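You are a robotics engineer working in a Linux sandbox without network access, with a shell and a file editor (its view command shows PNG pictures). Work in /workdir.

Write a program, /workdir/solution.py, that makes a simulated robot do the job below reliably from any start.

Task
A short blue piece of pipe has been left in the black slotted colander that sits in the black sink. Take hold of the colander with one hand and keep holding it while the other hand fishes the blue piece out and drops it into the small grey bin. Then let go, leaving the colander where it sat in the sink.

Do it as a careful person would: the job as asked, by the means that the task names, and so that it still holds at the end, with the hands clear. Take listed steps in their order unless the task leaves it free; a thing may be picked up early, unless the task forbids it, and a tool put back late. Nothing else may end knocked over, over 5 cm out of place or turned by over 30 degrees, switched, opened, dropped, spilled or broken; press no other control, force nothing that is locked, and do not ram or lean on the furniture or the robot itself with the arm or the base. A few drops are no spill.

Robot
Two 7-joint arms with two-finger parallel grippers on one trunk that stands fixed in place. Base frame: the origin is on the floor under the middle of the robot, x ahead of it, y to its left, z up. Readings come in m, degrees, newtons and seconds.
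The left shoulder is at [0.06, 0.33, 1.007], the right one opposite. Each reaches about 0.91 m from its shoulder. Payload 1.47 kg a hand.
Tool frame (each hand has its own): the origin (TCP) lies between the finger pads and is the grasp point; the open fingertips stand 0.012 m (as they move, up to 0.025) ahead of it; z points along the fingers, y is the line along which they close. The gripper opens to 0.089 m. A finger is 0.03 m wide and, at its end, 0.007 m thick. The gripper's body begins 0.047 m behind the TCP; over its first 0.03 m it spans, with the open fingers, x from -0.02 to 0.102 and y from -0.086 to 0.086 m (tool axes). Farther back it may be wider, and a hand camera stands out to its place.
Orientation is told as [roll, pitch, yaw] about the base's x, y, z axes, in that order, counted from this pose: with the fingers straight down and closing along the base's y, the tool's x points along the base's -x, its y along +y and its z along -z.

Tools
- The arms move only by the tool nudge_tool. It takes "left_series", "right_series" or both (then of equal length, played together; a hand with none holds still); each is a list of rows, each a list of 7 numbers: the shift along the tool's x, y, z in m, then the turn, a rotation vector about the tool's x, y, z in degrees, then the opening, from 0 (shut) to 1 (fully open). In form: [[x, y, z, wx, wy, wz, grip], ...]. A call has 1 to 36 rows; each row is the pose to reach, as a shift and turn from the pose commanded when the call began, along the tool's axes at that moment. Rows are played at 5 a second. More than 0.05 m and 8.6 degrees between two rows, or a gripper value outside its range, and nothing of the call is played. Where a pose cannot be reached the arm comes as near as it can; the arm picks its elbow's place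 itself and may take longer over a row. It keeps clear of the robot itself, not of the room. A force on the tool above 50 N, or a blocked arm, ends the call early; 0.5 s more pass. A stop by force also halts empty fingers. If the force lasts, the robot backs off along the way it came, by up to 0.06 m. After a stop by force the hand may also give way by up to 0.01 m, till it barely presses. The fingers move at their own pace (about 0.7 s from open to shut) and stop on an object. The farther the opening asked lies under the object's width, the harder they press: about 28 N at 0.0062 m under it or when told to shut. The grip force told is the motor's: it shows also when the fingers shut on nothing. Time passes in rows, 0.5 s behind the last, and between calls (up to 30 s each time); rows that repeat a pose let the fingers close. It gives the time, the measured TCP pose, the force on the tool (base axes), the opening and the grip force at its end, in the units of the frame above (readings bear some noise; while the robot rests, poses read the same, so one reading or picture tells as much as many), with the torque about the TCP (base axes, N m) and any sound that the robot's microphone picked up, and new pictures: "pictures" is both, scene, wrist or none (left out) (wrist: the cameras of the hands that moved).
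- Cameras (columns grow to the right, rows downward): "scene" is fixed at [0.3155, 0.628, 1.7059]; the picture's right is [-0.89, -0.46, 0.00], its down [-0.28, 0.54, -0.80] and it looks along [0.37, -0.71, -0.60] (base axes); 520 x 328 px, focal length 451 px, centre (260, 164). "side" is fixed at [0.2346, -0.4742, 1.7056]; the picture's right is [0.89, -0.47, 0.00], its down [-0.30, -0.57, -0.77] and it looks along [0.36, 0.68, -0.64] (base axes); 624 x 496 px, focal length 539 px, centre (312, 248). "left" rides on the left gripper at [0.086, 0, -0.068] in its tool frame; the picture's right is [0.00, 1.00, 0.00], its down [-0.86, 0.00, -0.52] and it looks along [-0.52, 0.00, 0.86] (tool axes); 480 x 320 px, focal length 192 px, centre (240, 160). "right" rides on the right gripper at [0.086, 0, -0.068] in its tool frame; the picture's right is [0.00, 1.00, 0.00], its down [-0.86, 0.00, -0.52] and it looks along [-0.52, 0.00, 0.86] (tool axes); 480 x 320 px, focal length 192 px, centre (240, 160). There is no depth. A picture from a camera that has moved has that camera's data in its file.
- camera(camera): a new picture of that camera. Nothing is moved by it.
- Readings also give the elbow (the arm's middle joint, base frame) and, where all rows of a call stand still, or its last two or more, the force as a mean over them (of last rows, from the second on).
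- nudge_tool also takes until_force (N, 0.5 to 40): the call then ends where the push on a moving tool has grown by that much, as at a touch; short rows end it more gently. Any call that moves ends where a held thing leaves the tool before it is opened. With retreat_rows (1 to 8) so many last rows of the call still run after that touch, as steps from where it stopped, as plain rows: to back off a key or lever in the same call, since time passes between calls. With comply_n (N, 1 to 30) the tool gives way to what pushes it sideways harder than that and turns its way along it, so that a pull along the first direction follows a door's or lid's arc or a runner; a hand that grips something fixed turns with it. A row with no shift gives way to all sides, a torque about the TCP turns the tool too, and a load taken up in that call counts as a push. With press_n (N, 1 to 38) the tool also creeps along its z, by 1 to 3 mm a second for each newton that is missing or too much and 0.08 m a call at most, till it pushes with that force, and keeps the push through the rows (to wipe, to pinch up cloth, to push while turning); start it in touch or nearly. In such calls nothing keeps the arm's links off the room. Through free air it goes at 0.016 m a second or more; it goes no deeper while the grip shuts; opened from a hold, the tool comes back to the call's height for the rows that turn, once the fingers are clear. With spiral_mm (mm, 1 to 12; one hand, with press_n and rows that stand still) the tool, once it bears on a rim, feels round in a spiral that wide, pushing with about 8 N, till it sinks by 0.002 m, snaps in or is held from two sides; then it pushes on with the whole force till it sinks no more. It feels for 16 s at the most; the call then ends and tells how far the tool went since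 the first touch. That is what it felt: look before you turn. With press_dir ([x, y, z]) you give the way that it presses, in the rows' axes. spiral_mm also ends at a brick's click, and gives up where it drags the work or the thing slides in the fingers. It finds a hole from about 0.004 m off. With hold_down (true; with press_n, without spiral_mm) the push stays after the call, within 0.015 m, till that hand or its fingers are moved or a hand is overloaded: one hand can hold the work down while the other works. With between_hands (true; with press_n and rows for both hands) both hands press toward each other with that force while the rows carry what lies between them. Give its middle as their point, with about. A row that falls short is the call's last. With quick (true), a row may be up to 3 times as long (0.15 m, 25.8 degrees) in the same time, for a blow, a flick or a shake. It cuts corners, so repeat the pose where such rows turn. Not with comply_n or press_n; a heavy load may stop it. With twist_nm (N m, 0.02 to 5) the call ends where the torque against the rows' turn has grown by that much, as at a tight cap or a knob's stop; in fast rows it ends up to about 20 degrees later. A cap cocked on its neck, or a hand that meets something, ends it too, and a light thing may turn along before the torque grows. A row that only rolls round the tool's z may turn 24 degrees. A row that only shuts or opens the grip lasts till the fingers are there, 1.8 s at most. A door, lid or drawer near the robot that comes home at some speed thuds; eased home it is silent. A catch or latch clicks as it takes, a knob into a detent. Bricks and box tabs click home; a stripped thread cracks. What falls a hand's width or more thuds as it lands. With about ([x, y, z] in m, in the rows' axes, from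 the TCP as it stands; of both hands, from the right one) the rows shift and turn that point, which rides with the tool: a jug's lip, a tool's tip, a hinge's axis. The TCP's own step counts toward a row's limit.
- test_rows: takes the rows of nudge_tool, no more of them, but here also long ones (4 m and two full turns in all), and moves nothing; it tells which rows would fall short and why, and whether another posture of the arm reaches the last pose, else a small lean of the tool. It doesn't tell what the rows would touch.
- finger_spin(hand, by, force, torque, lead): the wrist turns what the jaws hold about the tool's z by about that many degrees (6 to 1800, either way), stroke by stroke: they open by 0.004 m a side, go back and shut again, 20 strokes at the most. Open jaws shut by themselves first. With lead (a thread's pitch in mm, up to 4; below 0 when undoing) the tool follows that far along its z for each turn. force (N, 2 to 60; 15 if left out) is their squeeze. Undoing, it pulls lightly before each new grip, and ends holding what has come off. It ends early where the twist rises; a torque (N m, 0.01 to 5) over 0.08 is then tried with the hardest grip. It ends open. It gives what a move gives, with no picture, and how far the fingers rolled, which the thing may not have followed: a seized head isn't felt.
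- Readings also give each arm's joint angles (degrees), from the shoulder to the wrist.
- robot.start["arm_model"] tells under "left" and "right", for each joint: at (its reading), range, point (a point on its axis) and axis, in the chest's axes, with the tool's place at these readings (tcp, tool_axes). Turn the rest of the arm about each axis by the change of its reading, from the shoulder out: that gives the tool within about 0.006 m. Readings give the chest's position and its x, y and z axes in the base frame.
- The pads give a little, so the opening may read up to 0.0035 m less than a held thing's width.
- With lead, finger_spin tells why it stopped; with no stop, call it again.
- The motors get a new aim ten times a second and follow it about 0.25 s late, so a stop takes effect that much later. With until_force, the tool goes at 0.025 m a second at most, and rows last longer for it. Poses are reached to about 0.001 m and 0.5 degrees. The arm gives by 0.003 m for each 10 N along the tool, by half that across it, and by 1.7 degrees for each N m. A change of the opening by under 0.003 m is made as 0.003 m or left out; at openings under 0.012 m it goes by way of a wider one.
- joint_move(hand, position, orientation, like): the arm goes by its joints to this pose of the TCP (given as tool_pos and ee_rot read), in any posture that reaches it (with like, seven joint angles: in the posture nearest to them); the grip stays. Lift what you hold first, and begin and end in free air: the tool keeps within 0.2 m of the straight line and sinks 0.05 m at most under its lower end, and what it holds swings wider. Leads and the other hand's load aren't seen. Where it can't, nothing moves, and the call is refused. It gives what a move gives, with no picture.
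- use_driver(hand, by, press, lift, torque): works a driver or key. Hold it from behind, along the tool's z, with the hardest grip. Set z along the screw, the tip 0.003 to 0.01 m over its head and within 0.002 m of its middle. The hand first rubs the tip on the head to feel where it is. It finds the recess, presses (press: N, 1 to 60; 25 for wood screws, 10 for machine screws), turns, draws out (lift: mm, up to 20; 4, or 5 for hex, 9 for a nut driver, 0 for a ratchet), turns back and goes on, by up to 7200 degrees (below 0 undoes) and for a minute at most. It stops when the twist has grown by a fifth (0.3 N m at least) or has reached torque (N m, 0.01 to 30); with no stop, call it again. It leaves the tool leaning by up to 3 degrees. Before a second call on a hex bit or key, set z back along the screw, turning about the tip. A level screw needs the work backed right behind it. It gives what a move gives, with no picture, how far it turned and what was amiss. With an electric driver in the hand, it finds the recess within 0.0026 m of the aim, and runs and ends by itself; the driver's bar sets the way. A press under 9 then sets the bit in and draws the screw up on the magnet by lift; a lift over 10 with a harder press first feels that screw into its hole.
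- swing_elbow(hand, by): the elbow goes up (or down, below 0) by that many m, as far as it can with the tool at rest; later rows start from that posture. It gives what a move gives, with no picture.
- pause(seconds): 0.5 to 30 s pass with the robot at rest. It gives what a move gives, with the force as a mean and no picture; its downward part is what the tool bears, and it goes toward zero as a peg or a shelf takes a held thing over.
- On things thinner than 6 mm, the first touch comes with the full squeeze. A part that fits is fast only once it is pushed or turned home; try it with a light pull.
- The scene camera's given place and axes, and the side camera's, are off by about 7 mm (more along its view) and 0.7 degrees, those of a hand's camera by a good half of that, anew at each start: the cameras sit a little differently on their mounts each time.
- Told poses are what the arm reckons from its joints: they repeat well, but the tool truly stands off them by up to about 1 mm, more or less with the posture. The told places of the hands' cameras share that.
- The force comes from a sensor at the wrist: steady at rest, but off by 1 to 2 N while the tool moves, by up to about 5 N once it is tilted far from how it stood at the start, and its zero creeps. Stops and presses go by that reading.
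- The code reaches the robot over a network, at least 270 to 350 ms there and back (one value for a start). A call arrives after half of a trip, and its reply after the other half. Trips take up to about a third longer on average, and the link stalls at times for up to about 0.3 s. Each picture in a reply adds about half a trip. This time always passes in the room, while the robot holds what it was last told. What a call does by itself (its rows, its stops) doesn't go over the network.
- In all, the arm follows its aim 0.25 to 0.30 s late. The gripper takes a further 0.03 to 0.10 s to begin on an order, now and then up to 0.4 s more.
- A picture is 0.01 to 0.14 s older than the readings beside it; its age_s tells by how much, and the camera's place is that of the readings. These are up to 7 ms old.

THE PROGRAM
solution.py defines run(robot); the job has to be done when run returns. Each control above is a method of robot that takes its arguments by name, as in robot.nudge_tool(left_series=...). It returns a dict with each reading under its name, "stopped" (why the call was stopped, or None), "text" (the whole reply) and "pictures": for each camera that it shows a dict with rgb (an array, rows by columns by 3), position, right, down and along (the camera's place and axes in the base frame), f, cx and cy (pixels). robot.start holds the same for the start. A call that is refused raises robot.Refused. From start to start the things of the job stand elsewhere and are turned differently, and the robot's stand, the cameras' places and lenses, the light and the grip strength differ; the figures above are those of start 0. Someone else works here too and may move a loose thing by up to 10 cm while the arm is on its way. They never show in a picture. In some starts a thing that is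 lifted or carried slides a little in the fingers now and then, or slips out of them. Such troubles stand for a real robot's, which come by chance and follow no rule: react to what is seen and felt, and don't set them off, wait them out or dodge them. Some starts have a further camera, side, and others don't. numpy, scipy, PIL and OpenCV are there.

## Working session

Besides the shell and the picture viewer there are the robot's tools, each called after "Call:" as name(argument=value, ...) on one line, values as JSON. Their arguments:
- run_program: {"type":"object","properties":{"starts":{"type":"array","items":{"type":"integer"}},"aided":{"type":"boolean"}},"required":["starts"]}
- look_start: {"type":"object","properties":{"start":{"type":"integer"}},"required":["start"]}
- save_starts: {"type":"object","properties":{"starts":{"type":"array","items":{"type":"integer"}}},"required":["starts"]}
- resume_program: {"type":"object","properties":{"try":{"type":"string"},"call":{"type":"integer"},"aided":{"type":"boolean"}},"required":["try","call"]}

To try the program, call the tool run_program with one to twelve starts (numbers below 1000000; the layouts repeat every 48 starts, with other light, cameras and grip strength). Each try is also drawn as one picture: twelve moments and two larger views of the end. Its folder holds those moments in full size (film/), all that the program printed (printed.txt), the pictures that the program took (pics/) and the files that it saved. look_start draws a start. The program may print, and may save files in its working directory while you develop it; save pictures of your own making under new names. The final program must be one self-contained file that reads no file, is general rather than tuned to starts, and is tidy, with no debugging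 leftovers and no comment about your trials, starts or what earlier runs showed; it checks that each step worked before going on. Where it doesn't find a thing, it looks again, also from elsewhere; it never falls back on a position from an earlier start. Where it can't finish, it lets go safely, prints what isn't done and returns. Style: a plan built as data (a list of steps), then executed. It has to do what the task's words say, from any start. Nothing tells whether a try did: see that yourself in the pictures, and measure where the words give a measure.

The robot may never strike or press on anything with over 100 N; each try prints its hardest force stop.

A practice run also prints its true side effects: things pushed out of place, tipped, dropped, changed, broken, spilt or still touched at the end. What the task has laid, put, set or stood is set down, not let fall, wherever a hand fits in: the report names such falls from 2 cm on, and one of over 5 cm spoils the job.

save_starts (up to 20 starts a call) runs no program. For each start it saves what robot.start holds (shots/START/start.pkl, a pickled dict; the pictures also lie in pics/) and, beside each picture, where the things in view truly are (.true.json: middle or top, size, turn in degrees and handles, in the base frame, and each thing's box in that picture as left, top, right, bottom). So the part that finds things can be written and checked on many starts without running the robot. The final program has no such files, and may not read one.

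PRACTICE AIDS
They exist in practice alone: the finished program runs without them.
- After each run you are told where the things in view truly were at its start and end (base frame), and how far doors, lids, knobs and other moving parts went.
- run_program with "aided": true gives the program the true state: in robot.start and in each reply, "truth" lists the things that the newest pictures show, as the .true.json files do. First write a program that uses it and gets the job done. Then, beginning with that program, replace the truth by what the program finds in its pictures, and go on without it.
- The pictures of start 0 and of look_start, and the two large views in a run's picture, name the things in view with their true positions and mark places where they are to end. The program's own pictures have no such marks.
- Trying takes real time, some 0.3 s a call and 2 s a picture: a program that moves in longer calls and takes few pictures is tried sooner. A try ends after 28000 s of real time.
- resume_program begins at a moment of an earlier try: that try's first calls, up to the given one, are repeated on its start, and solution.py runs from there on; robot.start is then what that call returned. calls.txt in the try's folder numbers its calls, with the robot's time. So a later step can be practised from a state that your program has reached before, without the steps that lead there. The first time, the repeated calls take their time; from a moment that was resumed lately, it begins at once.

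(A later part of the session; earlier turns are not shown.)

View /workdir/runs/024_start2000/film.png

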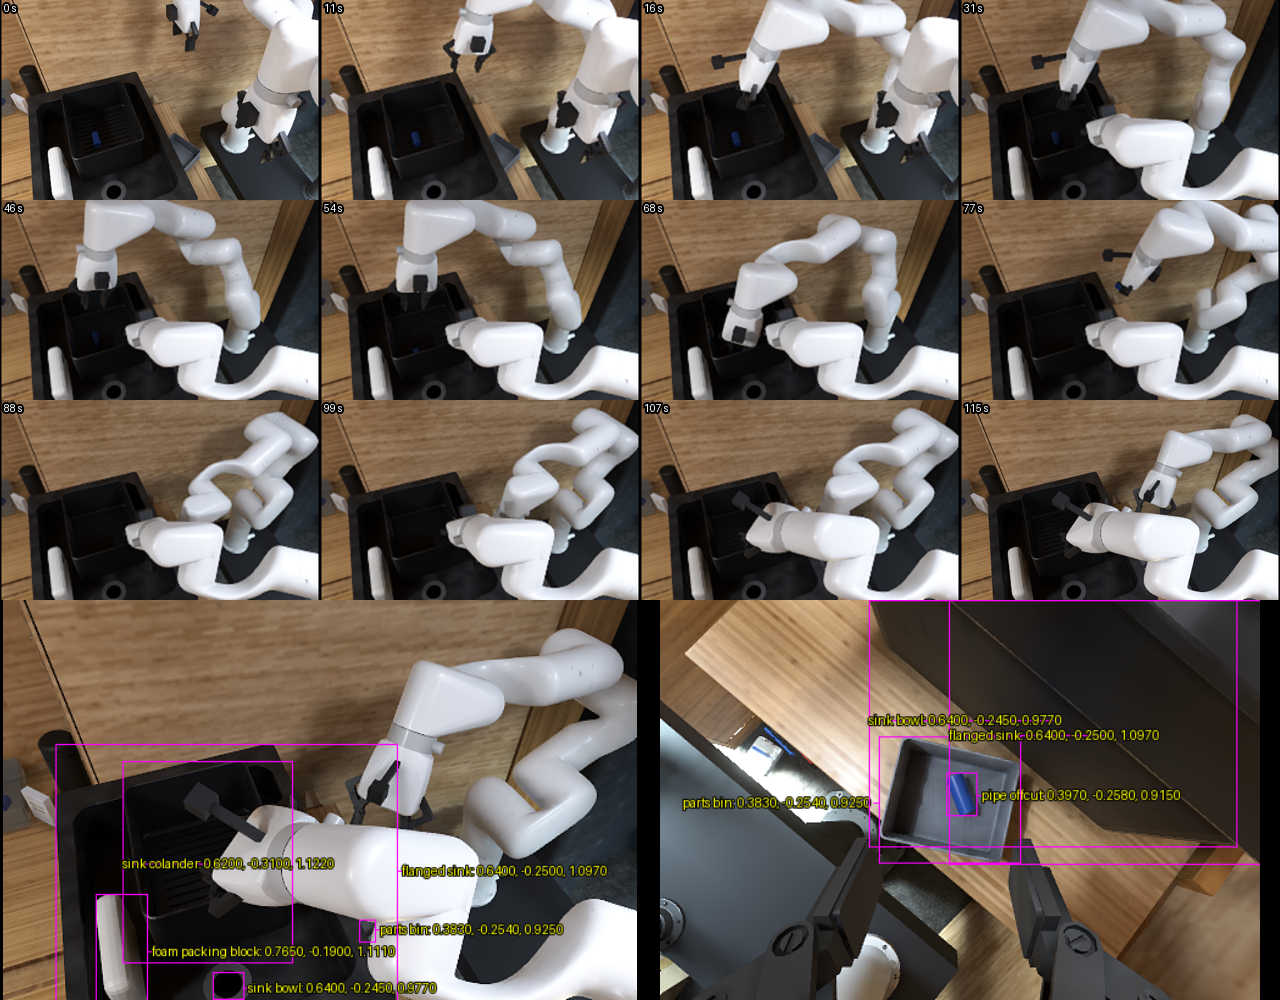

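View /workdir/runs/024_start2008/film.png

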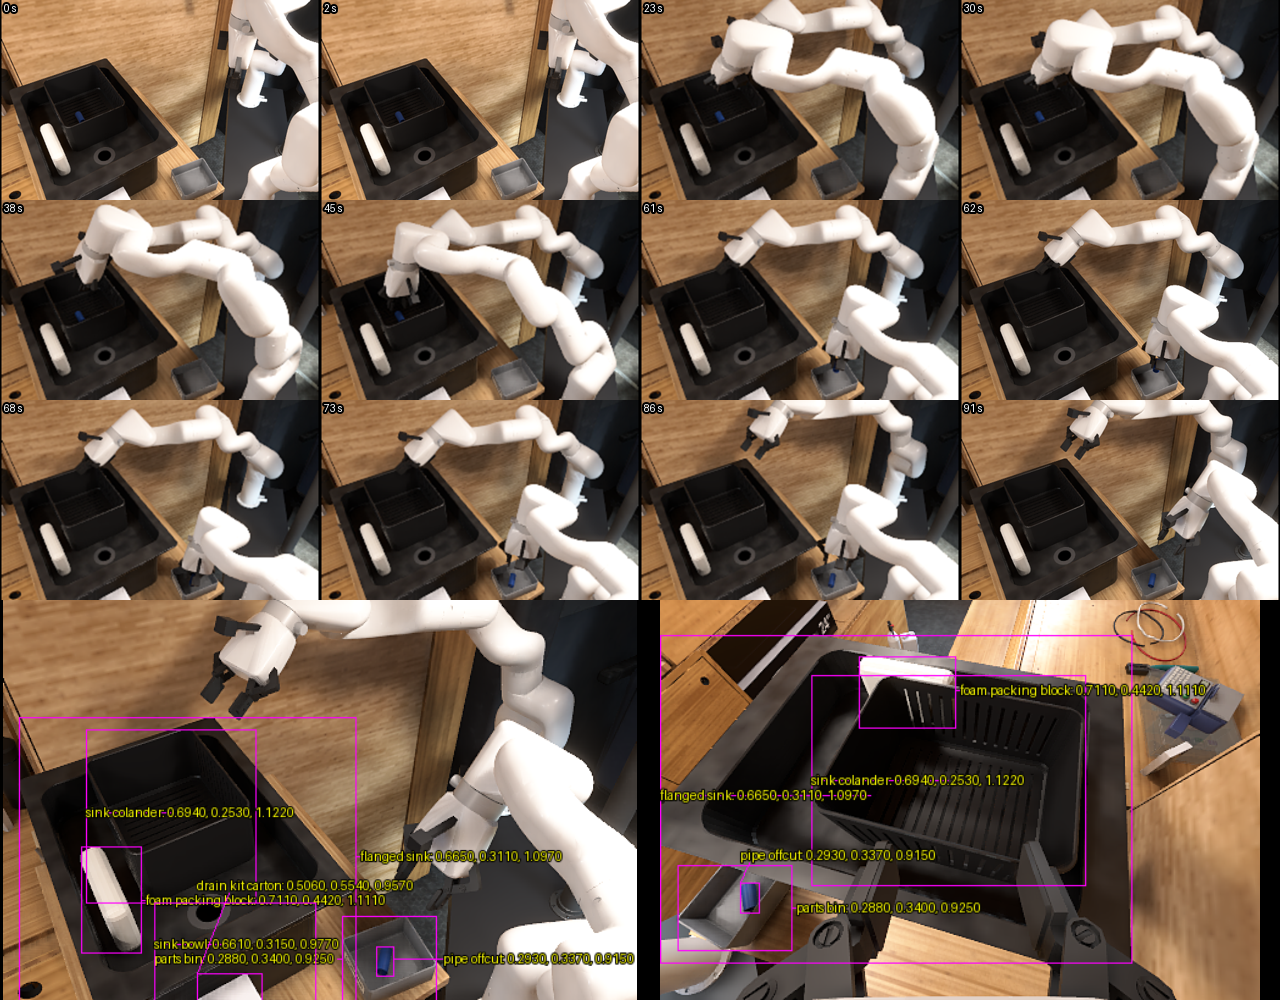

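```bash
cd /workdir && cp solution.py solution_clean_024.py && cat runs/024_start2000/calls.txt | cut -c1-200 && ls runs/024_start2000 runs/024_start2000/pics
```

```text
1 1.1 s camera
2 1.9 s camera
3 2.5 s camera
4 3.0 s camera
5 6.8 s nudge_tool
6 10.8 s nudge_tool
7 14.7 s nudge_tool
8 15.1 s camera
9 16.3 s camera
10 20.3 s nudge_tool
11 25.7 s nudge_tool
12 31.0 s nudge_tool
13 31.4 s camera
14 32.0 s camera
15 34.0 s nudge_tool
16 37.6 s nudge_tool
17 39.4 s nudge_tool
18 41.9 s nudge_tool
19 46.5 s nudge_tool
20 46.9 s camera
21 50.2 s nudge_tool
22 50.6 s camera
23 53.9 s nudge_tool
24 54.2 s camera
25 58.2 s nudge_tool
26 58.6 s camera
27 61.9 s nudge_tool
28 62.4 s camera
29 66.0 s nudge_tool
30 67.6 s nudge_tool
31 71.2 s nudge_tool
32 77.0 s nudge_tool
33 81.3 s nudge_tool
34 81.8 s camera
35 82.4 s camera
36 82.9 s camera
37 88.2 s nudge_tool
38 88.5 s camera
39 90.4 s nudge_tool
40 92.9 s nudge_tool
41 93.3 s camera
42 95.3 s nudge_tool
43 98.9 s nudge_tool
44 101.2 s nudge_tool
45 106.8 s nudge_tool
46 107.2 s camera
47 110.0 s nudge_tool
48 112.8 s nudge_tool
49 113.1 s camera
50 113.7 s camera
51 114.6 s camera
runs/024_start2000:
calls.txt
film
film.png
pics
printed.txt
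solution.py

runs/024_start2000/pics:
000_left.json
000_left.png
000_right.json
000_right.png
000_scene.json
000_scene.png
000_side.json
000_side.png
001_left.json
001_left.png
002_right.json
002_right.png
003_scene.json
003_scene.png
004_side.json
004_side.png
009_right.json
009_right.png
010_right.json
010_right.png
017_left.json
017_left.png
018_right.json
018_right.png
026_right.json
026_right.png
028_right.json
028_right.png
031_right.json
031_right.png
033_right.json
033_right.png
036_right.json
036_right.png
044_right.json
044_right.png
045_scene.json
045_scene.png
046_side.json
046_side.png
049_right.json
049_right.png
052_right.json
052_right.png
060_left.json
060_left.png
064_right.json
064_right.png
065_right.json
065_right.png
066_left.json
066_left.png
```

Call:
run_program(starts=[2012,2013,2014,2015,2016,2017,2018,2019,2020,2021,2022,2023], aided=false)

```text
start 2012: the program ran to its end; ended at 106 s after 52 calls; force stops 0; side effects: none; picture: runs/025_start2012/film.png
truly, at the start (base frame, m): sink colander middle [0.764, 0.113, 1.122], turned 135.0 degrees; parts bin middle [0.532, 0.006, 0.925], turned -28.0 degrees
truly, at the end (base frame, m): sink colander middle [0.765, 0.113, 1.122], turned 135.0 degrees; pipe offcut middle [0.53, 0.002, 0.915], turned 108.0 degrees; parts bin middle [0.532, 0.006, 0.925], turned -28.0 degrees; flanged sink middle [0.735, 0.17, 1.097], turned 135.0 degrees; sink bowl middle [0.732, 0.173, 0.977], turned 135.0 degrees; foam packing block middle [0.781, 0.3, 1.111]
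Could not take hold of the colander: it is not where it was.
Could not grip the pipe: it is not where it was.
Done: the pipe is in the bin and the colander is where it sat.

start 2013: the program ran to its end; ended at 101 s after 45 calls; force stops 0; side effects: none; picture: runs/025_start2013/film.png
truly, at the start (base frame, m): sink colander middle [0.67, -0.21, 1.122], turned 90.0 degrees; pipe offcut middle [0.7, -0.21, 1.076], turned 90.0 degrees; parts bin middle [0.41, 0.042, 0.925], turned -6.0 degrees; flanged sink middle [0.69, -0.15, 1.097], turned 90.0 degrees
truly, at the end (base frame, m): sink colander middle [0.669, -0.211, 1.122], turned 89.0 degrees; pipe offcut middle [0.422, 0.031, 0.915], turned -165.0 degrees; parts bin middle [0.41, 0.042, 0.925], turned -6.0 degrees; flanged sink middle [0.69, -0.15, 1.097], turned 90.0 degrees; foam packing block middle [0.815, -0.09, 1.111]; sink bowl middle [0.69, -0.145, 0.977], turned 90.0 degrees; drain kit carton middle [0.75, 0.134, 0.957], turned 90.0 degrees
Done: the pipe is in the bin and the colander is where it sat.

start 2014: the program ran to its end; ended at 91 s after 43 calls; force stops 0; side effects: none; picture: runs/025_start2014/film.png
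truly, at the start (base frame, m): sink colander middle [0.62, -0.26, 1.122], turned 90.0 degrees; pipe offcut middle [0.65, -0.26, 1.076], turned 90.0 degrees; parts bin middle [0.367, -0.219, 0.925], turned 11.0 degrees; flanged sink middle [0.64, -0.2, 1.097], turned 90.0 degrees
truly, at the end (base frame, m): sink colander middle [0.62, -0.258, 1.122], turned 90.0 degrees; pipe offcut middle [0.363, -0.215, 0.915], turned -120.0 degrees; parts bin middle [0.367, -0.219, 0.925], turned 11.0 degrees; flanged sink middle [0.64, -0.2, 1.097], turned 90.0 degrees; foam packing block middle [0.765, -0.14, 1.111]; sink bowl middle [0.64, -0.195, 0.977], turned 90.0 degrees
Done: the pipe is in the bin and the colander is where it sat.

start 2015: the program ran to its end; ended at 101 s after 45 calls; force stops 0; side effects: none; picture: runs/025_start2015/film.png
truly, at the start (base frame, m): sink colander middle [0.67, -0.26, 1.122], turned 90.0 degrees; pipe offcut middle [0.7, -0.26, 1.076], turned 90.0 degrees; parts bin middle [0.413, 0.063, 0.925], turned -171.0 degrees
truly, at the end (base frame, m): sink colander middle [0.671, -0.26, 1.122], turned 90.0 degrees; pipe offcut middle [0.429, 0.068, 0.915], turned -165.0 degrees; parts bin middle [0.413, 0.063, 0.925], turned -171.0 degrees; flanged sink middle [0.69, -0.2, 1.097], turned 90.0 degrees; foam packing block middle [0.815, -0.14, 1.111]; sink bowl middle [0.69, -0.195, 0.977], turned 90.0 degrees; drain kit carton middle [0.75, 0.084, 0.957], turned 90.0 degrees
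Done: the pipe is in the bin and the colander is where it sat.

start 2016: the program ran to its end; ended at 91 s after 43 calls; force stops 0; side effects: none; picture: runs/025_start2016/film.png
truly, at the start (base frame, m): sink colander middle [0.693, 0.113, 1.122], turned 135.0 degrees; pipe offcut middle [0.714, 0.134, 1.076], turned 135.0 degrees; parts bin middle [0.495, -0.041, 0.925], turned -58.0 degrees; flanged sink middle [0.665, 0.17, 1.097], turned 135.0 degrees
truly, at the end (base frame, m): sink colander middle [0.695, 0.11, 1.122], turned 135.0 degrees; pipe offcut middle [0.514, -0.047, 0.915], turned 10.0 degrees; parts bin middle [0.495, -0.041, 0.925], turned -58.0 degrees; flanged sink middle [0.665, 0.17, 1.097], turned 135.0 degrees; sink bowl middle [0.661, 0.173, 0.977], turned 135.0 degrees; foam packing block middle [0.711, 0.3, 1.111]
Done: the pipe is in the bin and the colander is where it sat.

start 2017: the program ran to its end; ended at 99 s after 44 calls; force stops 0; side effects: none; picture: runs/025_start2017/film.png
truly, at the start (base frame, m): sink colander middle [0.67, -0.26, 1.122], turned 90.0 degrees; pipe offcut middle [0.7, -0.26, 1.076], turned 90.0 degrees; parts bin middle [0.42, -0.246, 0.925], turned 160.0 degrees
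truly, at the end (base frame, m): sink colander middle [0.668, -0.26, 1.122], turned 90.0 degrees; pipe offcut middle [0.412, -0.247, 0.915], turned 107.0 degrees; parts bin middle [0.42, -0.246, 0.925], turned 160.0 degrees; flanged sink middle [0.69, -0.2, 1.097], turned 90.0 degrees; foam packing block middle [0.815, -0.14, 1.111]; sink bowl middle [0.69, -0.195, 0.977], turned 90.0 degrees
Done: the pipe is in the bin and the colander is where it sat.

start 2018: the program ran to its end; ended at 98 s after 42 calls; force stops 0; side effects: none; picture: runs/025_start2018/film.png
truly, at the start (base frame, m): sink colander middle [0.62, -0.26, 1.122], turned 90.0 degrees; pipe offcut middle [0.65, -0.26, 1.076], turned 90.0 degrees; parts bin middle [0.384, -0.049, 0.925], turned 67.0 degrees; flanged sink middle [0.64, -0.2, 1.097], turned 90.0 degrees
truly, at the end (base frame, m): sink colander middle [0.618, -0.26, 1.122], turned 90.0 degrees; pipe offcut middle [0.377, -0.057, 0.915], turned 117.0 degrees; parts bin middle [0.384, -0.049, 0.925], turned 67.0 degrees; flanged sink middle [0.64, -0.2, 1.097], turned 90.0 degrees; foam packing block middle [0.765, -0.14, 1.111]; sink bowl middle [0.64, -0.195, 0.977], turned 90.0 degrees; drain kit carton middle [0.7, 0.084, 0.957], turned 90.0 degrees
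Done: the pipe is in the bin and the colander is where it sat.

start 2019: the program ran to its end; ended at 101 s after 45 calls; force stops 0; side effects: none; picture: runs/025_start2019/film.png
truly, at the start (base frame, m): sink colander middle [0.62, -0.26, 1.122], turned 90.0 degrees; pipe offcut middle [0.65, -0.26, 1.076], turned 90.0 degrees; parts bin middle [0.389, -0.153, 0.925], turned -159.0 degrees; flanged sink middle [0.64, -0.2, 1.097], turned 90.0 degrees
truly, at the end (base frame, m): sink colander middle [0.621, -0.26, 1.122], turned 90.0 degrees; pipe offcut middle [0.402, -0.162, 0.915], turned 125.0 degrees; parts bin middle [0.389, -0.153, 0.925], turned -159.0 degrees; flanged sink middle [0.64, -0.2, 1.097], turned 90.0 degrees; foam packing block middle [0.765, -0.14, 1.111]; sink bowl middle [0.64, -0.195, 0.977], turned 90.0 degrees
Done: the pipe is in the bin and the colander is where it sat.

start 2020: the program ran to its end; ended at 99 s after 44 calls; force stops 0; side effects: none; picture: runs/025_start2020/film.png
truly, at the start (base frame, m): sink colander middle [0.62, -0.26, 1.122], turned 90.0 degrees; pipe offcut middle [0.65, -0.26, 1.076], turned 90.0 degrees; parts bin middle [0.381, -0.259, 0.925], turned -53.0 degrees; flanged sink middle [0.64, -0.2, 1.097], turned 90.0 degrees
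truly, at the end (base frame, m): sink colander middle [0.617, -0.261, 1.122], turned 89.0 degrees; pipe offcut middle [0.376, -0.26, 0.915], turned 76.0 degrees; parts bin middle [0.381, -0.259, 0.925], turned -53.0 degrees; flanged sink middle [0.64, -0.2, 1.097], turned 90.0 degrees; foam packing block middle [0.765, -0.14, 1.111]; sink bowl middle [0.64, -0.195, 0.977], turned 90.0 degrees
Done: the pipe is in the bin and the colander is where it sat.

start 2021: the program ran to its end; ended at 93 s after 44 calls; force stops 0; side effects: none; picture: runs/025_start2021/film.png
truly, at the start (base frame, m): sink colander middle [0.62, -0.26, 1.122], turned 90.0 degrees; pipe offcut middle [0.65, -0.26, 1.076], turned 90.0 degrees; parts bin middle [0.373, -0.257, 0.925], turned -107.0 degrees; flanged sink middle [0.64, -0.2, 1.097], turned 90.0 degrees
truly, at the end (base frame, m): sink colander middle [0.619, -0.259, 1.122], turned 90.0 degrees; pipe offcut middle [0.367, -0.257, 0.915], turned 60.0 degrees; parts bin middle [0.373, -0.257, 0.925], turned -107.0 degrees; flanged sink middle [0.64, -0.2, 1.097], turned 90.0 degrees; foam packing block middle [0.765, -0.14, 1.111]; sink bowl middle [0.64, -0.195, 0.977], turned 90.0 degrees
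Done: the pipe is in the bin and the colander is where it sat.

start 2022: the program ran to its end; ended at 86 s after 42 calls; force stops 0; side effects: none; picture: runs/025_start2022/film.png
truly, at the start (base frame, m): sink colander middle [0.67, -0.21, 1.122], turned 90.0 degrees; pipe offcut middle [0.7, -0.21, 1.076], turned 90.0 degrees; parts bin middle [0.436, -0.213, 0.925], turned -110.0 degrees
truly, at the end (base frame, m): sink colander middle [0.668, -0.21, 1.122], turned 90.0 degrees; pipe offcut middle [0.436, -0.22, 0.915], turned 106.0 degrees; parts bin middle [0.436, -0.213, 0.925], turned -110.0 degrees; flanged sink middle [0.69, -0.15, 1.097], turned 90.0 degrees; foam packing block middle [0.815, -0.09, 1.111]; sink bowl middle [0.69, -0.145, 0.977], turned 90.0 degrees; drain kit carton middle [0.75, 0.134, 0.957], turned 90.0 degrees
Done: the pipe is in the bin and the colander is where it sat.

start 2023: the program ran to its end; ended at 110 s after 47 calls; force stops 0; side effects: none; picture: runs/025_start2023/film.png
truly, at the start (base frame, m): sink colander middle [0.67, -0.26, 1.122], turned 90.0 degrees; pipe offcut middle [0.7, -0.26, 1.076], turned 90.0 degrees; parts bin middle [0.421, -0.23, 0.925], turned -101.0 degrees
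truly, at the end (base frame, m): sink colander middle [0.668, -0.26, 1.122], turned 90.0 degrees; pipe offcut middle [0.409, -0.238, 0.915], turned 105.0 degrees; parts bin middle [0.421, -0.23, 0.925], turned -101.0 degrees; flanged sink middle [0.69, -0.2, 1.097], turned 90.0 degrees; foam packing block middle [0.815, -0.14, 1.111]; sink bowl middle [0.69, -0.195, 0.977], turned 90.0 degrees; drain kit carton middle [0.75, 0.084, 0.957], turned 90.0 degrees
Done: the pipe is in the bin and the colander is where it sat.
```

Call:
run_program(starts=[2024,2025,2026,2027,2028,2029,2030,2031,2032,2033,2034,2035], aided=false)

```text
start 2024: the program ran to its end; ended at 101 s after 45 calls; force stops 0; side effects: none; picture: runs/026_start2024/film.png
truly, at the start (base frame, m): sink colander middle [0.62, -0.26, 1.122], turned 90.0 degrees; pipe offcut middle [0.65, -0.26, 1.076], turned 90.0 degrees; parts bin middle [0.379, 0.012, 0.925], turned -3.0 degrees; flanged sink middle [0.64, -0.2, 1.097], turned 90.0 degrees
truly, at the end (base frame, m): sink colander middle [0.622, -0.26, 1.122], turned 90.0 degrees; pipe offcut middle [0.382, 0.004, 0.915], turned -164.0 degrees; parts bin middle [0.379, 0.012, 0.925], turned -3.0 degrees; flanged sink middle [0.64, -0.2, 1.097], turned 90.0 degrees; foam packing block middle [0.765, -0.14, 1.111]; sink bowl middle [0.64, -0.195, 0.977], turned 90.0 degrees; drain kit carton middle [0.7, 0.084, 0.957], turned 90.0 degrees
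Done: the pipe is in the bin and the colander is where it sat.

start 2025: the program ran to its end; ended at 90 s after 41 calls; force stops 0; side effects: none; picture: runs/026_start2025/film.png
truly, at the start (base frame, m): sink colander middle [0.62, -0.26, 1.122], turned 90.0 degrees; pipe offcut middle [0.65, -0.26, 1.076], turned 90.0 degrees; parts bin middle [0.372, -0.14, 0.925], turned 169.0 degrees; flanged sink middle [0.64, -0.2, 1.097], turned 90.0 degrees
truly, at the end (base frame, m): sink colander middle [0.618, -0.26, 1.122], turned 90.0 degrees; pipe offcut middle [0.38, -0.137, 0.915], turned 116.0 degrees; parts bin middle [0.372, -0.14, 0.925], turned 169.0 degrees; flanged sink middle [0.64, -0.2, 1.097], turned 90.0 degrees; foam packing block middle [0.765, -0.14, 1.111]; sink bowl middle [0.64, -0.195, 0.977], turned 90.0 degrees; drain kit carton middle [0.7, 0.084, 0.957], turned 90.0 degrees
Done: the pipe is in the bin and the colander is where it sat.

start 2026: the program ran to its end; ended at 101 s after 44 calls; force stops 0; side effects: none; picture: runs/026_start2026/film.png
truly, at the start (base frame, m): sink colander middle [0.67, -0.21, 1.122], turned 90.0 degrees; pipe offcut middle [0.7, -0.21, 1.076], turned 90.0 degrees; parts bin middle [0.418, -0.172, 0.925], turned -29.0 degrees; flanged sink middle [0.69, -0.15, 1.097], turned 90.0 degrees
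truly, at the end (base frame, m): sink colander middle [0.669, -0.21, 1.122], turned 90.0 degrees; pipe offcut middle [0.414, -0.175, 0.915], turned 105.0 degrees; parts bin middle [0.418, -0.172, 0.925], turned -29.0 degrees; flanged sink middle [0.69, -0.15, 1.097], turned 90.0 degrees; foam packing block middle [0.815, -0.09, 1.111]; sink bowl middle [0.69, -0.145, 0.977], turned 90.0 degrees; drain kit carton middle [0.75, 0.134, 0.957], turned 90.0 degrees
Done: the pipe is in the bin and the colander is where it sat.

start 2027: the program ran to its end; ended at 97 s after 44 calls; force stops 0; side effects: none; picture: runs/026_start2027/film.png
truly, at the start (base frame, m): sink colander middle [0.62, -0.26, 1.122], turned 90.0 degrees; pipe offcut middle [0.65, -0.26, 1.076], turned 90.0 degrees; parts bin middle [0.375, 0.028, 0.925], turned 6.0 degrees; flanged sink middle [0.64, -0.2, 1.097], turned 90.0 degrees
truly, at the end (base frame, m): sink colander middle [0.621, -0.26, 1.122], turned 90.0 degrees; pipe offcut middle [0.379, 0.024, 0.915], turned -151.0 degrees; parts bin middle [0.375, 0.028, 0.925], turned 6.0 degrees; flanged sink middle [0.64, -0.2, 1.097], turned 90.0 degrees; foam packing block middle [0.765, -0.14, 1.111]; sink bowl middle [0.64, -0.195, 0.977], turned 90.0 degrees; drain kit carton middle [0.7, 0.084, 0.957], turned 90.0 degrees
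Done: the pipe is in the bin and the colander is where it sat.

start 2028: the program ran to its end; ended at 105 s after 45 calls; force stops 0; side effects: none; picture: runs/026_start2028/film.png
truly, at the start (base frame, m): sink colander middle [0.67, -0.21, 1.122], turned 90.0 degrees; pipe offcut middle [0.7, -0.21, 1.076], turned 90.0 degrees; parts bin middle [0.413, -0.247, 0.925], turned 91.0 degrees
truly, at the end (base frame, m): sink colander middle [0.67, -0.211, 1.122], turned 89.0 degrees; pipe offcut middle [0.419, -0.253, 0.915], turned 107.0 degrees; parts bin middle [0.413, -0.247, 0.925], turned 91.0 degrees; flanged sink middle [0.69, -0.15, 1.097], turned 90.0 degrees; foam packing block middle [0.815, -0.09, 1.111]; sink bowl middle [0.69, -0.145, 0.977], turned 90.0 degrees
Done: the pipe is in the bin and the colander is where it sat.

start 2029: the program ran to its end; ended at 96 s after 44 calls; force stops 0; side effects: none; picture: runs/026_start2029/film.png
truly, at the start (base frame, m): sink colander middle [0.67, -0.21, 1.122], turned 90.0 degrees; pipe offcut middle [0.7, -0.21, 1.076], turned 90.0 degrees; parts bin middle [0.419, -0.002, 0.925], turned 65.0 degrees
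truly, at the end (base frame, m): sink colander middle [0.67, -0.21, 1.122], turned 90.0 degrees; pipe offcut middle [0.413, 0.001, 0.915], turned 59.0 degrees; parts bin middle [0.419, -0.002, 0.925], turned 65.0 degrees; flanged sink middle [0.69, -0.15, 1.097], turned 90.0 degrees; foam packing block middle [0.815, -0.09, 1.111]; sink bowl middle [0.69, -0.145, 0.977], turned 90.0 degrees; drain kit carton middle [0.75, 0.134, 0.957], turned 90.0 degrees
Done: the pipe is in the bin and the colander is where it sat.

start 2030: the program ran to its end; ended at 87 s after 42 calls; force stops 0; side effects: none; picture: runs/026_start2030/film.png
truly, at the start (base frame, m): sink colander middle [0.62, -0.21, 1.122], turned 90.0 degrees; pipe offcut middle [0.65, -0.21, 1.076], turned 90.0 degrees; parts bin middle [0.354, -0.167, 0.925], turned 177.0 degrees; flanged sink middle [0.64, -0.15, 1.097], turned 90.0 degrees
truly, at the end (base frame, m): sink colander middle [0.619, -0.21, 1.122], turned 90.0 degrees; pipe offcut middle [0.356, -0.175, 0.915], turned 91.0 degrees; parts bin middle [0.354, -0.167, 0.925], turned 177.0 degrees; flanged sink middle [0.64, -0.15, 1.097], turned 90.0 degrees; foam packing block middle [0.765, -0.09, 1.111]; sink bowl middle [0.64, -0.145, 0.977], turned 90.0 degrees
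Done: the pipe is in the bin and the colander is where it sat.

start 2031: the program ran to its end; ended at 119 s after 56 calls; force stops 0; side effects: none; picture: runs/026_start2031/film.png
truly, at the start (base frame, m): sink colander middle [0.62, -0.26, 1.122], turned 90.0 degrees; pipe offcut middle [0.65, -0.26, 1.076], turned 90.0 degrees; parts bin middle [0.385, -0.035, 0.925], turned 8.0 degrees; flanged sink middle [0.64, -0.2, 1.097], turned 90.0 degrees
truly, at the end (base frame, m): sink colander middle [0.618, -0.259, 1.122], turned 90.0 degrees; pipe offcut middle [0.392, -0.037, 0.915], turned -175.0 degrees; parts bin middle [0.385, -0.035, 0.925], turned 8.0 degrees; flanged sink middle [0.64, -0.2, 1.097], turned 90.0 degrees; foam packing block middle [0.765, -0.14, 1.111]; sink bowl middle [0.64, -0.195, 0.977], turned 90.0 degrees; drain kit carton middle [0.7, 0.084, 0.957], turned 90.0 degrees
Could not lift the pipe out: the right hand was stopped on its way up: stopped in row 6 (right hand): the held thing left the tool; the commanded pose is now the measured one.
Done: the pipe is in the bin and the colander is where it sat.

start 2032: the program ran to its end; ended at 88 s after 43 calls; force stops 0; side effects: none; picture: runs/026_start2032/film.png
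truly, at the start (base frame, m): sink colander middle [0.693, 0.113, 1.122], turned 135.0 degrees; pipe offcut middle [0.714, 0.134, 1.076], turned 135.0 degrees; parts bin middle [0.501, -0.029, 0.925], turned 16.0 degrees; flanged sink middle [0.665, 0.17, 1.097], turned 135.0 degrees
truly, at the end (base frame, m): sink colander middle [0.692, 0.112, 1.122], turned 136.0 degrees; pipe offcut middle [0.516, -0.022, 0.915], turned 15.0 degrees; parts bin middle [0.501, -0.029, 0.925], turned 15.0 degrees; flanged sink middle [0.665, 0.17, 1.097], turned 135.0 degrees; sink bowl middle [0.661, 0.173, 0.977], turned 135.0 degrees; foam packing block middle [0.711, 0.3, 1.111]
Done: the pipe is in the bin and the colander is where it sat.

start 2033: the program ran to its end; ended at 96 s after 44 calls; force stops 0; side effects: none; picture: runs/026_start2033/film.png
truly, at the start (base frame, m): sink colander middle [0.62, -0.26, 1.122], turned 90.0 degrees; pipe offcut middle [0.65, -0.26, 1.076], turned 90.0 degrees; parts bin middle [0.387, -0.217, 0.925], turned 65.0 degrees; flanged sink middle [0.64, -0.2, 1.097], turned 90.0 degrees
truly, at the end (base frame, m): sink colander middle [0.619, -0.261, 1.122], turned 90.0 degrees; pipe offcut middle [0.388, -0.216, 0.915], turned 45.0 degrees; parts bin middle [0.387, -0.217, 0.925], turned 65.0 degrees; flanged sink middle [0.64, -0.2, 1.097], turned 90.0 degrees; foam packing block middle [0.765, -0.14, 1.111]; sink bowl middle [0.64, -0.195, 0.977], turned 90.0 degrees
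Done: the pipe is in the bin and the colander is where it sat.

start 2034: the program ran to its end; ended at 93 s after 41 calls; force stops 0; side effects: none; picture: runs/026_start2034/film.png
truly, at the start (base frame, m): sink colander middle [0.62, -0.26, 1.122], turned 90.0 degrees; pipe offcut middle [0.65, -0.26, 1.076], turned 90.0 degrees; parts bin middle [0.384, -0.153, 0.925], turned 40.0 degrees; flanged sink middle [0.64, -0.2, 1.097], turned 90.0 degrees
truly, at the end (base frame, m): sink colander middle [0.62, -0.261, 1.122], turned 89.0 degrees; pipe offcut middle [0.382, -0.16, 0.915], turned 119.0 degrees; parts bin middle [0.384, -0.153, 0.925], turned 40.0 degrees; flanged sink middle [0.64, -0.2, 1.097], turned 90.0 degrees; foam packing block middle [0.765, -0.14, 1.111]; sink bowl middle [0.64, -0.195, 0.977], turned 90.0 degrees
Done: the pipe is in the bin and the colander is where it sat.

start 2035: the program ran to its end; ended at 90 s after 43 calls; force stops 0; side effects: none; picture: runs/026_start2035/film.png
truly, at the start (base frame, m): sink colander middle [0.62, -0.26, 1.122], turned 90.0 degrees; pipe offcut middle [0.65, -0.26, 1.076], turned 90.0 degrees; parts bin middle [0.378, -0.19, 0.925], turned -128.0 degrees; flanged sink middle [0.64, -0.2, 1.097], turned 90.0 degrees
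truly, at the end (base frame, m): sink colander middle [0.619, -0.261, 1.122], turned 90.0 degrees; pipe offcut middle [0.384, -0.186, 0.915], turned -123.0 degrees; parts bin middle [0.378, -0.19, 0.925], turned -128.0 degrees; flanged sink middle [0.64, -0.2, 1.097], turned 90.0 degrees; foam packing block middle [0.765, -0.14, 1.111]; sink bowl middle [0.64, -0.195, 0.977], turned 90.0 degrees
Done: the pipe is in the bin and the colander is where it sat.
```

Call:
run_program(starts=[2036,2037,2038,2039,2040,2041,2042,2043,2044,2045,2046,2047], aided=false)

```text
start 2036: the program ran to its end; ended at 101 s after 44 calls; force stops 0; side effects: none; picture: runs/027_start2036/film.png
truly, at the start (base frame, m): sink colander middle [0.67, -0.26, 1.122], turned 90.0 degrees; pipe offcut middle [0.7, -0.26, 1.076], turned 90.0 degrees; parts bin middle [0.421, 0.025, 0.925], turned -102.0 degrees; flanged sink middle [0.69, -0.2, 1.097], turned 90.0 degrees
truly, at the end (base frame, m): sink colander middle [0.669, -0.26, 1.122], turned 90.0 degrees; pipe offcut middle [0.418, 0.026, 0.915], turned 75.0 degrees; parts bin middle [0.421, 0.025, 0.925], turned -102.0 degrees; flanged sink middle [0.69, -0.2, 1.097], turned 90.0 degrees; foam packing block middle [0.815, -0.14, 1.111]; sink bowl middle [0.69, -0.195, 0.977], turned 90.0 degrees; drain kit carton middle [0.75, 0.084, 0.957], turned 90.0 degrees
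Done: the pipe is in the bin and the colander is where it sat.

start 2037: the program ran to its end; ended at 98 s after 44 calls; force stops 0; side effects: none; picture: runs/027_start2037/film.png
truly, at the start (base frame, m): sink colander middle [0.62, -0.26, 1.122], turned 90.0 degrees; pipe offcut middle [0.65, -0.26, 1.076], turned 90.0 degrees; parts bin middle [0.378, 0.087, 0.925], turned -60.0 degrees; flanged sink middle [0.64, -0.2, 1.097], turned 90.0 degrees
truly, at the end (base frame, m): sink colander middle [0.621, -0.259, 1.122], turned 90.0 degrees; pipe offcut middle [0.381, 0.088, 0.915], turned 77.0 degrees; parts bin middle [0.378, 0.087, 0.925], turned -60.0 degrees; flanged sink middle [0.64, -0.2, 1.097], turned 90.0 degrees; foam packing block middle [0.765, -0.14, 1.111]; sink bowl middle [0.64, -0.195, 0.977], turned 90.0 degrees; drain kit carton middle [0.7, 0.084, 0.957], turned 90.0 degrees
Done: the pipe is in the bin and the colander is where it sat.

start 2038: the program ran to its end; ended at 100 s after 45 calls; force stops 0; side effects: none; picture: runs/027_start2038/film.png
truly, at the start (base frame, m): sink colander middle [0.62, -0.31, 1.122], turned 90.0 degrees; pipe offcut middle [0.65, -0.31, 1.076], turned 90.0 degrees; parts bin middle [0.369, -0.045, 0.925], turned -158.0 degrees; flanged sink middle [0.64, -0.25, 1.097], turned 90.0 degrees
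truly, at the end (base frame, m): sink colander middle [0.618, -0.312, 1.122], turned 89.0 degrees; pipe offcut middle [0.372, -0.05, 0.915], turned -166.0 degrees; parts bin middle [0.369, -0.045, 0.925], turned -158.0 degrees; flanged sink middle [0.64, -0.25, 1.097], turned 90.0 degrees; foam packing block middle [0.765, -0.19, 1.111]; sink bowl middle [0.64, -0.245, 0.977], turned 90.0 degrees; drain kit carton middle [0.7, 0.034, 0.957], turned 90.0 degrees
Done: the pipe is in the bin and the colander is where it sat.

start 2039: the program ran to its end; ended at 85 s after 42 calls; force stops 0; side effects: none; picture: runs/027_start2039/film.png
truly, at the start (base frame, m): sink colander middle [0.693, 0.113, 1.122], turned 135.0 degrees; pipe offcut middle [0.714, 0.134, 1.076], turned 135.0 degrees; parts bin middle [0.421, 0.033, 0.925], turned -93.0 degrees; flanged sink middle [0.665, 0.17, 1.097], turned 135.0 degrees
truly, at the end (base frame, m): sink colander middle [0.693, 0.109, 1.122], turned 136.0 degrees; pipe offcut middle [0.424, 0.04, 0.915], turned 106.0 degrees; parts bin middle [0.421, 0.033, 0.925], turned -93.0 degrees; flanged sink middle [0.665, 0.17, 1.097], turned 135.0 degrees; foam packing block middle [0.711, 0.3, 1.111]; sink bowl middle [0.661, 0.173, 0.977], turned 135.0 degrees
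Done: the pipe is in the bin and the colander is where it sat.

start 2040: the program ran to its end; ended at 94 s after 42 calls; force stops 0; side effects: none; picture: runs/027_start2040/film.png
truly, at the start (base frame, m): sink colander middle [0.62, -0.26, 1.122], turned 90.0 degrees; pipe offcut middle [0.65, -0.26, 1.076], turned 90.0 degrees; parts bin middle [0.379, -0.024, 0.925], turned 87.0 degrees
truly, at the end (base frame, m): sink colander middle [0.617, -0.261, 1.122], turned 89.0 degrees; pipe offcut middle [0.383, -0.029, 0.915], turned -136.0 degrees; parts bin middle [0.379, -0.024, 0.925], turned 87.0 degrees; flanged sink middle [0.64, -0.2, 1.097], turned 90.0 degrees; foam packing block middle [0.765, -0.14, 1.111]; sink bowl middle [0.64, -0.195, 0.977], turned 90.0 degrees; drain kit carton middle [0.7, 0.084, 0.957], turned 90.0 degrees
Done: the pipe is in the bin and the colander is where it sat.

start 2041: the program ran to its end; ended at 140 s after 65 calls; force stops 0; side effects: none; picture: runs/027_start2041/film.png
truly, at the start (base frame, m): sink colander middle [0.67, -0.26, 1.122], turned 90.0 degrees; pipe offcut middle [0.7, -0.26, 1.076], turned 90.0 degrees; parts bin middle [0.435, -0.076, 0.925], turned -21.0 degrees
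truly, at the end (base frame, m): sink colander middle [0.671, -0.26, 1.122], turned 90.0 degrees; pipe offcut middle [0.443, -0.085, 0.915], turned -136.0 degrees; parts bin middle [0.435, -0.076, 0.925], turned -21.0 degrees; flanged sink middle [0.69, -0.2, 1.097], turned 90.0 degrees; foam packing block middle [0.815, -0.14, 1.111]; sink bowl middle [0.69, -0.195, 0.977], turned 90.0 degrees; drain kit carton middle [0.75, 0.084, 0.957], turned 90.0 degrees
Could not lift the pipe out: the right hand was stopped on its way up: stopped in row 8 (right hand): the held thing left the tool; the commanded pose is now the measured one.
Could not lift the pipe out: the right hand was stopped on its way up: stopped in row 7 (right hand): the held thing left the tool; the commanded pose is now the measured one.
Done: the pipe is in the bin and the colander is where it sat.

start 2042: the program ran to its end; ended at 102 s after 46 calls; force stops 0; side effects: none; picture: runs/027_start2042/film.png
truly, at the start (base frame, m): sink colander middle [0.67, -0.21, 1.122], turned 90.0 degrees; pipe offcut middle [0.7, -0.21, 1.076], turned 90.0 degrees; parts bin middle [0.414, -0.143, 0.925], turned -9.0 degrees; flanged sink middle [0.69, -0.15, 1.097], turned 90.0 degrees
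truly, at the end (base frame, m): sink colander middle [0.668, -0.211, 1.122], turned 89.0 degrees; pipe offcut middle [0.406, -0.148, 0.915], turned 137.0 degrees; parts bin middle [0.414, -0.143, 0.925], turned -9.0 degrees; flanged sink middle [0.69, -0.15, 1.097], turned 90.0 degrees; foam packing block middle [0.815, -0.09, 1.111]; sink bowl middle [0.69, -0.145, 0.977], turned 90.0 degrees
Done: the pipe is in the bin and the colander is where it sat.

start 2043: the program ran to its end; ended at 99 s after 45 calls; force stops 0; side effects: none; picture: runs/027_start2043/film.png
truly, at the start (base frame, m): sink colander middle [0.62, -0.26, 1.122], turned 90.0 degrees; pipe offcut middle [0.65, -0.26, 1.076], turned 90.0 degrees; parts bin middle [0.386, -0.046, 0.925], turned -158.0 degrees; flanged sink middle [0.64, -0.2, 1.097], turned 90.0 degrees
truly, at the end (base frame, m): sink colander middle [0.62, -0.261, 1.122], turned 89.0 degrees; pipe offcut middle [0.378, -0.048, 0.915], turned 180.0 degrees; parts bin middle [0.386, -0.046, 0.925], turned -158.0 degrees; flanged sink middle [0.64, -0.2, 1.097], turned 90.0 degrees; foam packing block middle [0.765, -0.14, 1.111]; sink bowl middle [0.64, -0.195, 0.977], turned 90.0 degrees
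Done: the pipe is in the bin and the colander is where it sat.

start 2044: the program ran to its end; ended at 100 s after 45 calls; force stops 0; side effects: none; picture: runs/027_start2044/film.png
truly, at the start (base frame, m): sink colander middle [0.67, -0.26, 1.122], turned 90.0 degrees; pipe offcut middle [0.7, -0.26, 1.076], turned 90.0 degrees; parts bin middle [0.403, 0.008, 0.925], turned 5.0 degrees
truly, at the end (base frame, m): sink colander middle [0.669, -0.258, 1.122], turned 91.0 degrees; pipe offcut middle [0.395, 0.013, 0.915], turned 49.0 degrees; parts bin middle [0.403, 0.008, 0.925], turned 5.0 degrees; flanged sink middle [0.69, -0.2, 1.097], turned 90.0 degrees; foam packing block middle [0.815, -0.14, 1.111]; sink bowl middle [0.69, -0.195, 0.977], turned 90.0 degrees; drain kit carton middle [0.75, 0.084, 0.957], turned 90.0 degrees
Done: the pipe is in the bin and the colander is where it sat.

start 2045: the program ran to its end; ended at 100 s after 44 calls; force stops 0; side effects: none; picture: runs/027_start2045/film.png
truly, at the start (base frame, m): sink colander middle [0.67, -0.31, 1.122], turned 90.0 degrees; pipe offcut middle [0.7, -0.31, 1.076], turned 90.0 degrees; parts bin middle [0.416, 0.067, 0.925], turned -83.0 degrees
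truly, at the end (base frame, m): sink colander middle [0.669, -0.307, 1.122], turned 91.0 degrees; pipe offcut middle [0.419, 0.071, 0.915], turned -104.0 degrees; parts bin middle [0.416, 0.067, 0.925], turned -83.0 degrees; flanged sink middle [0.69, -0.25, 1.097], turned 90.0 degrees; foam packing block middle [0.815, -0.19, 1.111]; sink bowl middle [0.69, -0.245, 0.977], turned 90.0 degrees; drain kit carton middle [0.75, 0.034, 0.957], turned 90.0 degrees
Done: the pipe is in the bin and the colander is where it sat.

start 2046: the program ran to its end; ended at 93 s after 43 calls; force stops 0; side effects: none; picture: runs/027_start2046/film.png
truly, at the start (base frame, m): sink colander middle [0.62, -0.26, 1.122], turned 90.0 degrees; pipe offcut middle [0.65, -0.26, 1.076], turned 90.0 degrees; parts bin middle [0.364, -0.164, 0.925], turned -83.0 degrees; flanged sink middle [0.64, -0.2, 1.097], turned 90.0 degrees
truly, at the end (base frame, m): sink colander middle [0.621, -0.26, 1.122], turned 90.0 degrees; pipe offcut middle [0.362, -0.167, 0.915], turned 106.0 degrees; parts bin middle [0.364, -0.164, 0.925], turned -83.0 degrees; flanged sink middle [0.64, -0.2, 1.097], turned 90.0 degrees; foam packing block middle [0.765, -0.14, 1.111]; sink bowl middle [0.64, -0.195, 0.977], turned 90.0 degrees
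Done: the pipe is in the bin and the colander is where it sat.

start 2047: the program ran to its end; ended at 102 s after 45 calls; force stops 0; side effects: none; picture: runs/027_start2047/film.png
truly, at the start (base frame, m): sink colander middle [0.67, -0.21, 1.122], turned 90.0 degrees; pipe offcut middle [0.7, -0.21, 1.076], turned 90.0 degrees; parts bin middle [0.42, -0.013, 0.925], turned -96.0 degrees
truly, at the end (base frame, m): sink colander middle [0.671, -0.209, 1.122], turned 90.0 degrees; pipe offcut middle [0.413, -0.02, 0.915], turned 136.0 degrees; parts bin middle [0.42, -0.013, 0.925], turned -96.0 degrees; flanged sink middle [0.69, -0.15, 1.097], turned 90.0 degrees; foam packing block middle [0.815, -0.09, 1.111]; sink bowl middle [0.69, -0.145, 0.977], turned 90.0 degrees; drain kit carton middle [0.75, 0.134, 0.957], turned 90.0 degrees
Done: the pipe is in the bin and the colander is where it sat.
```

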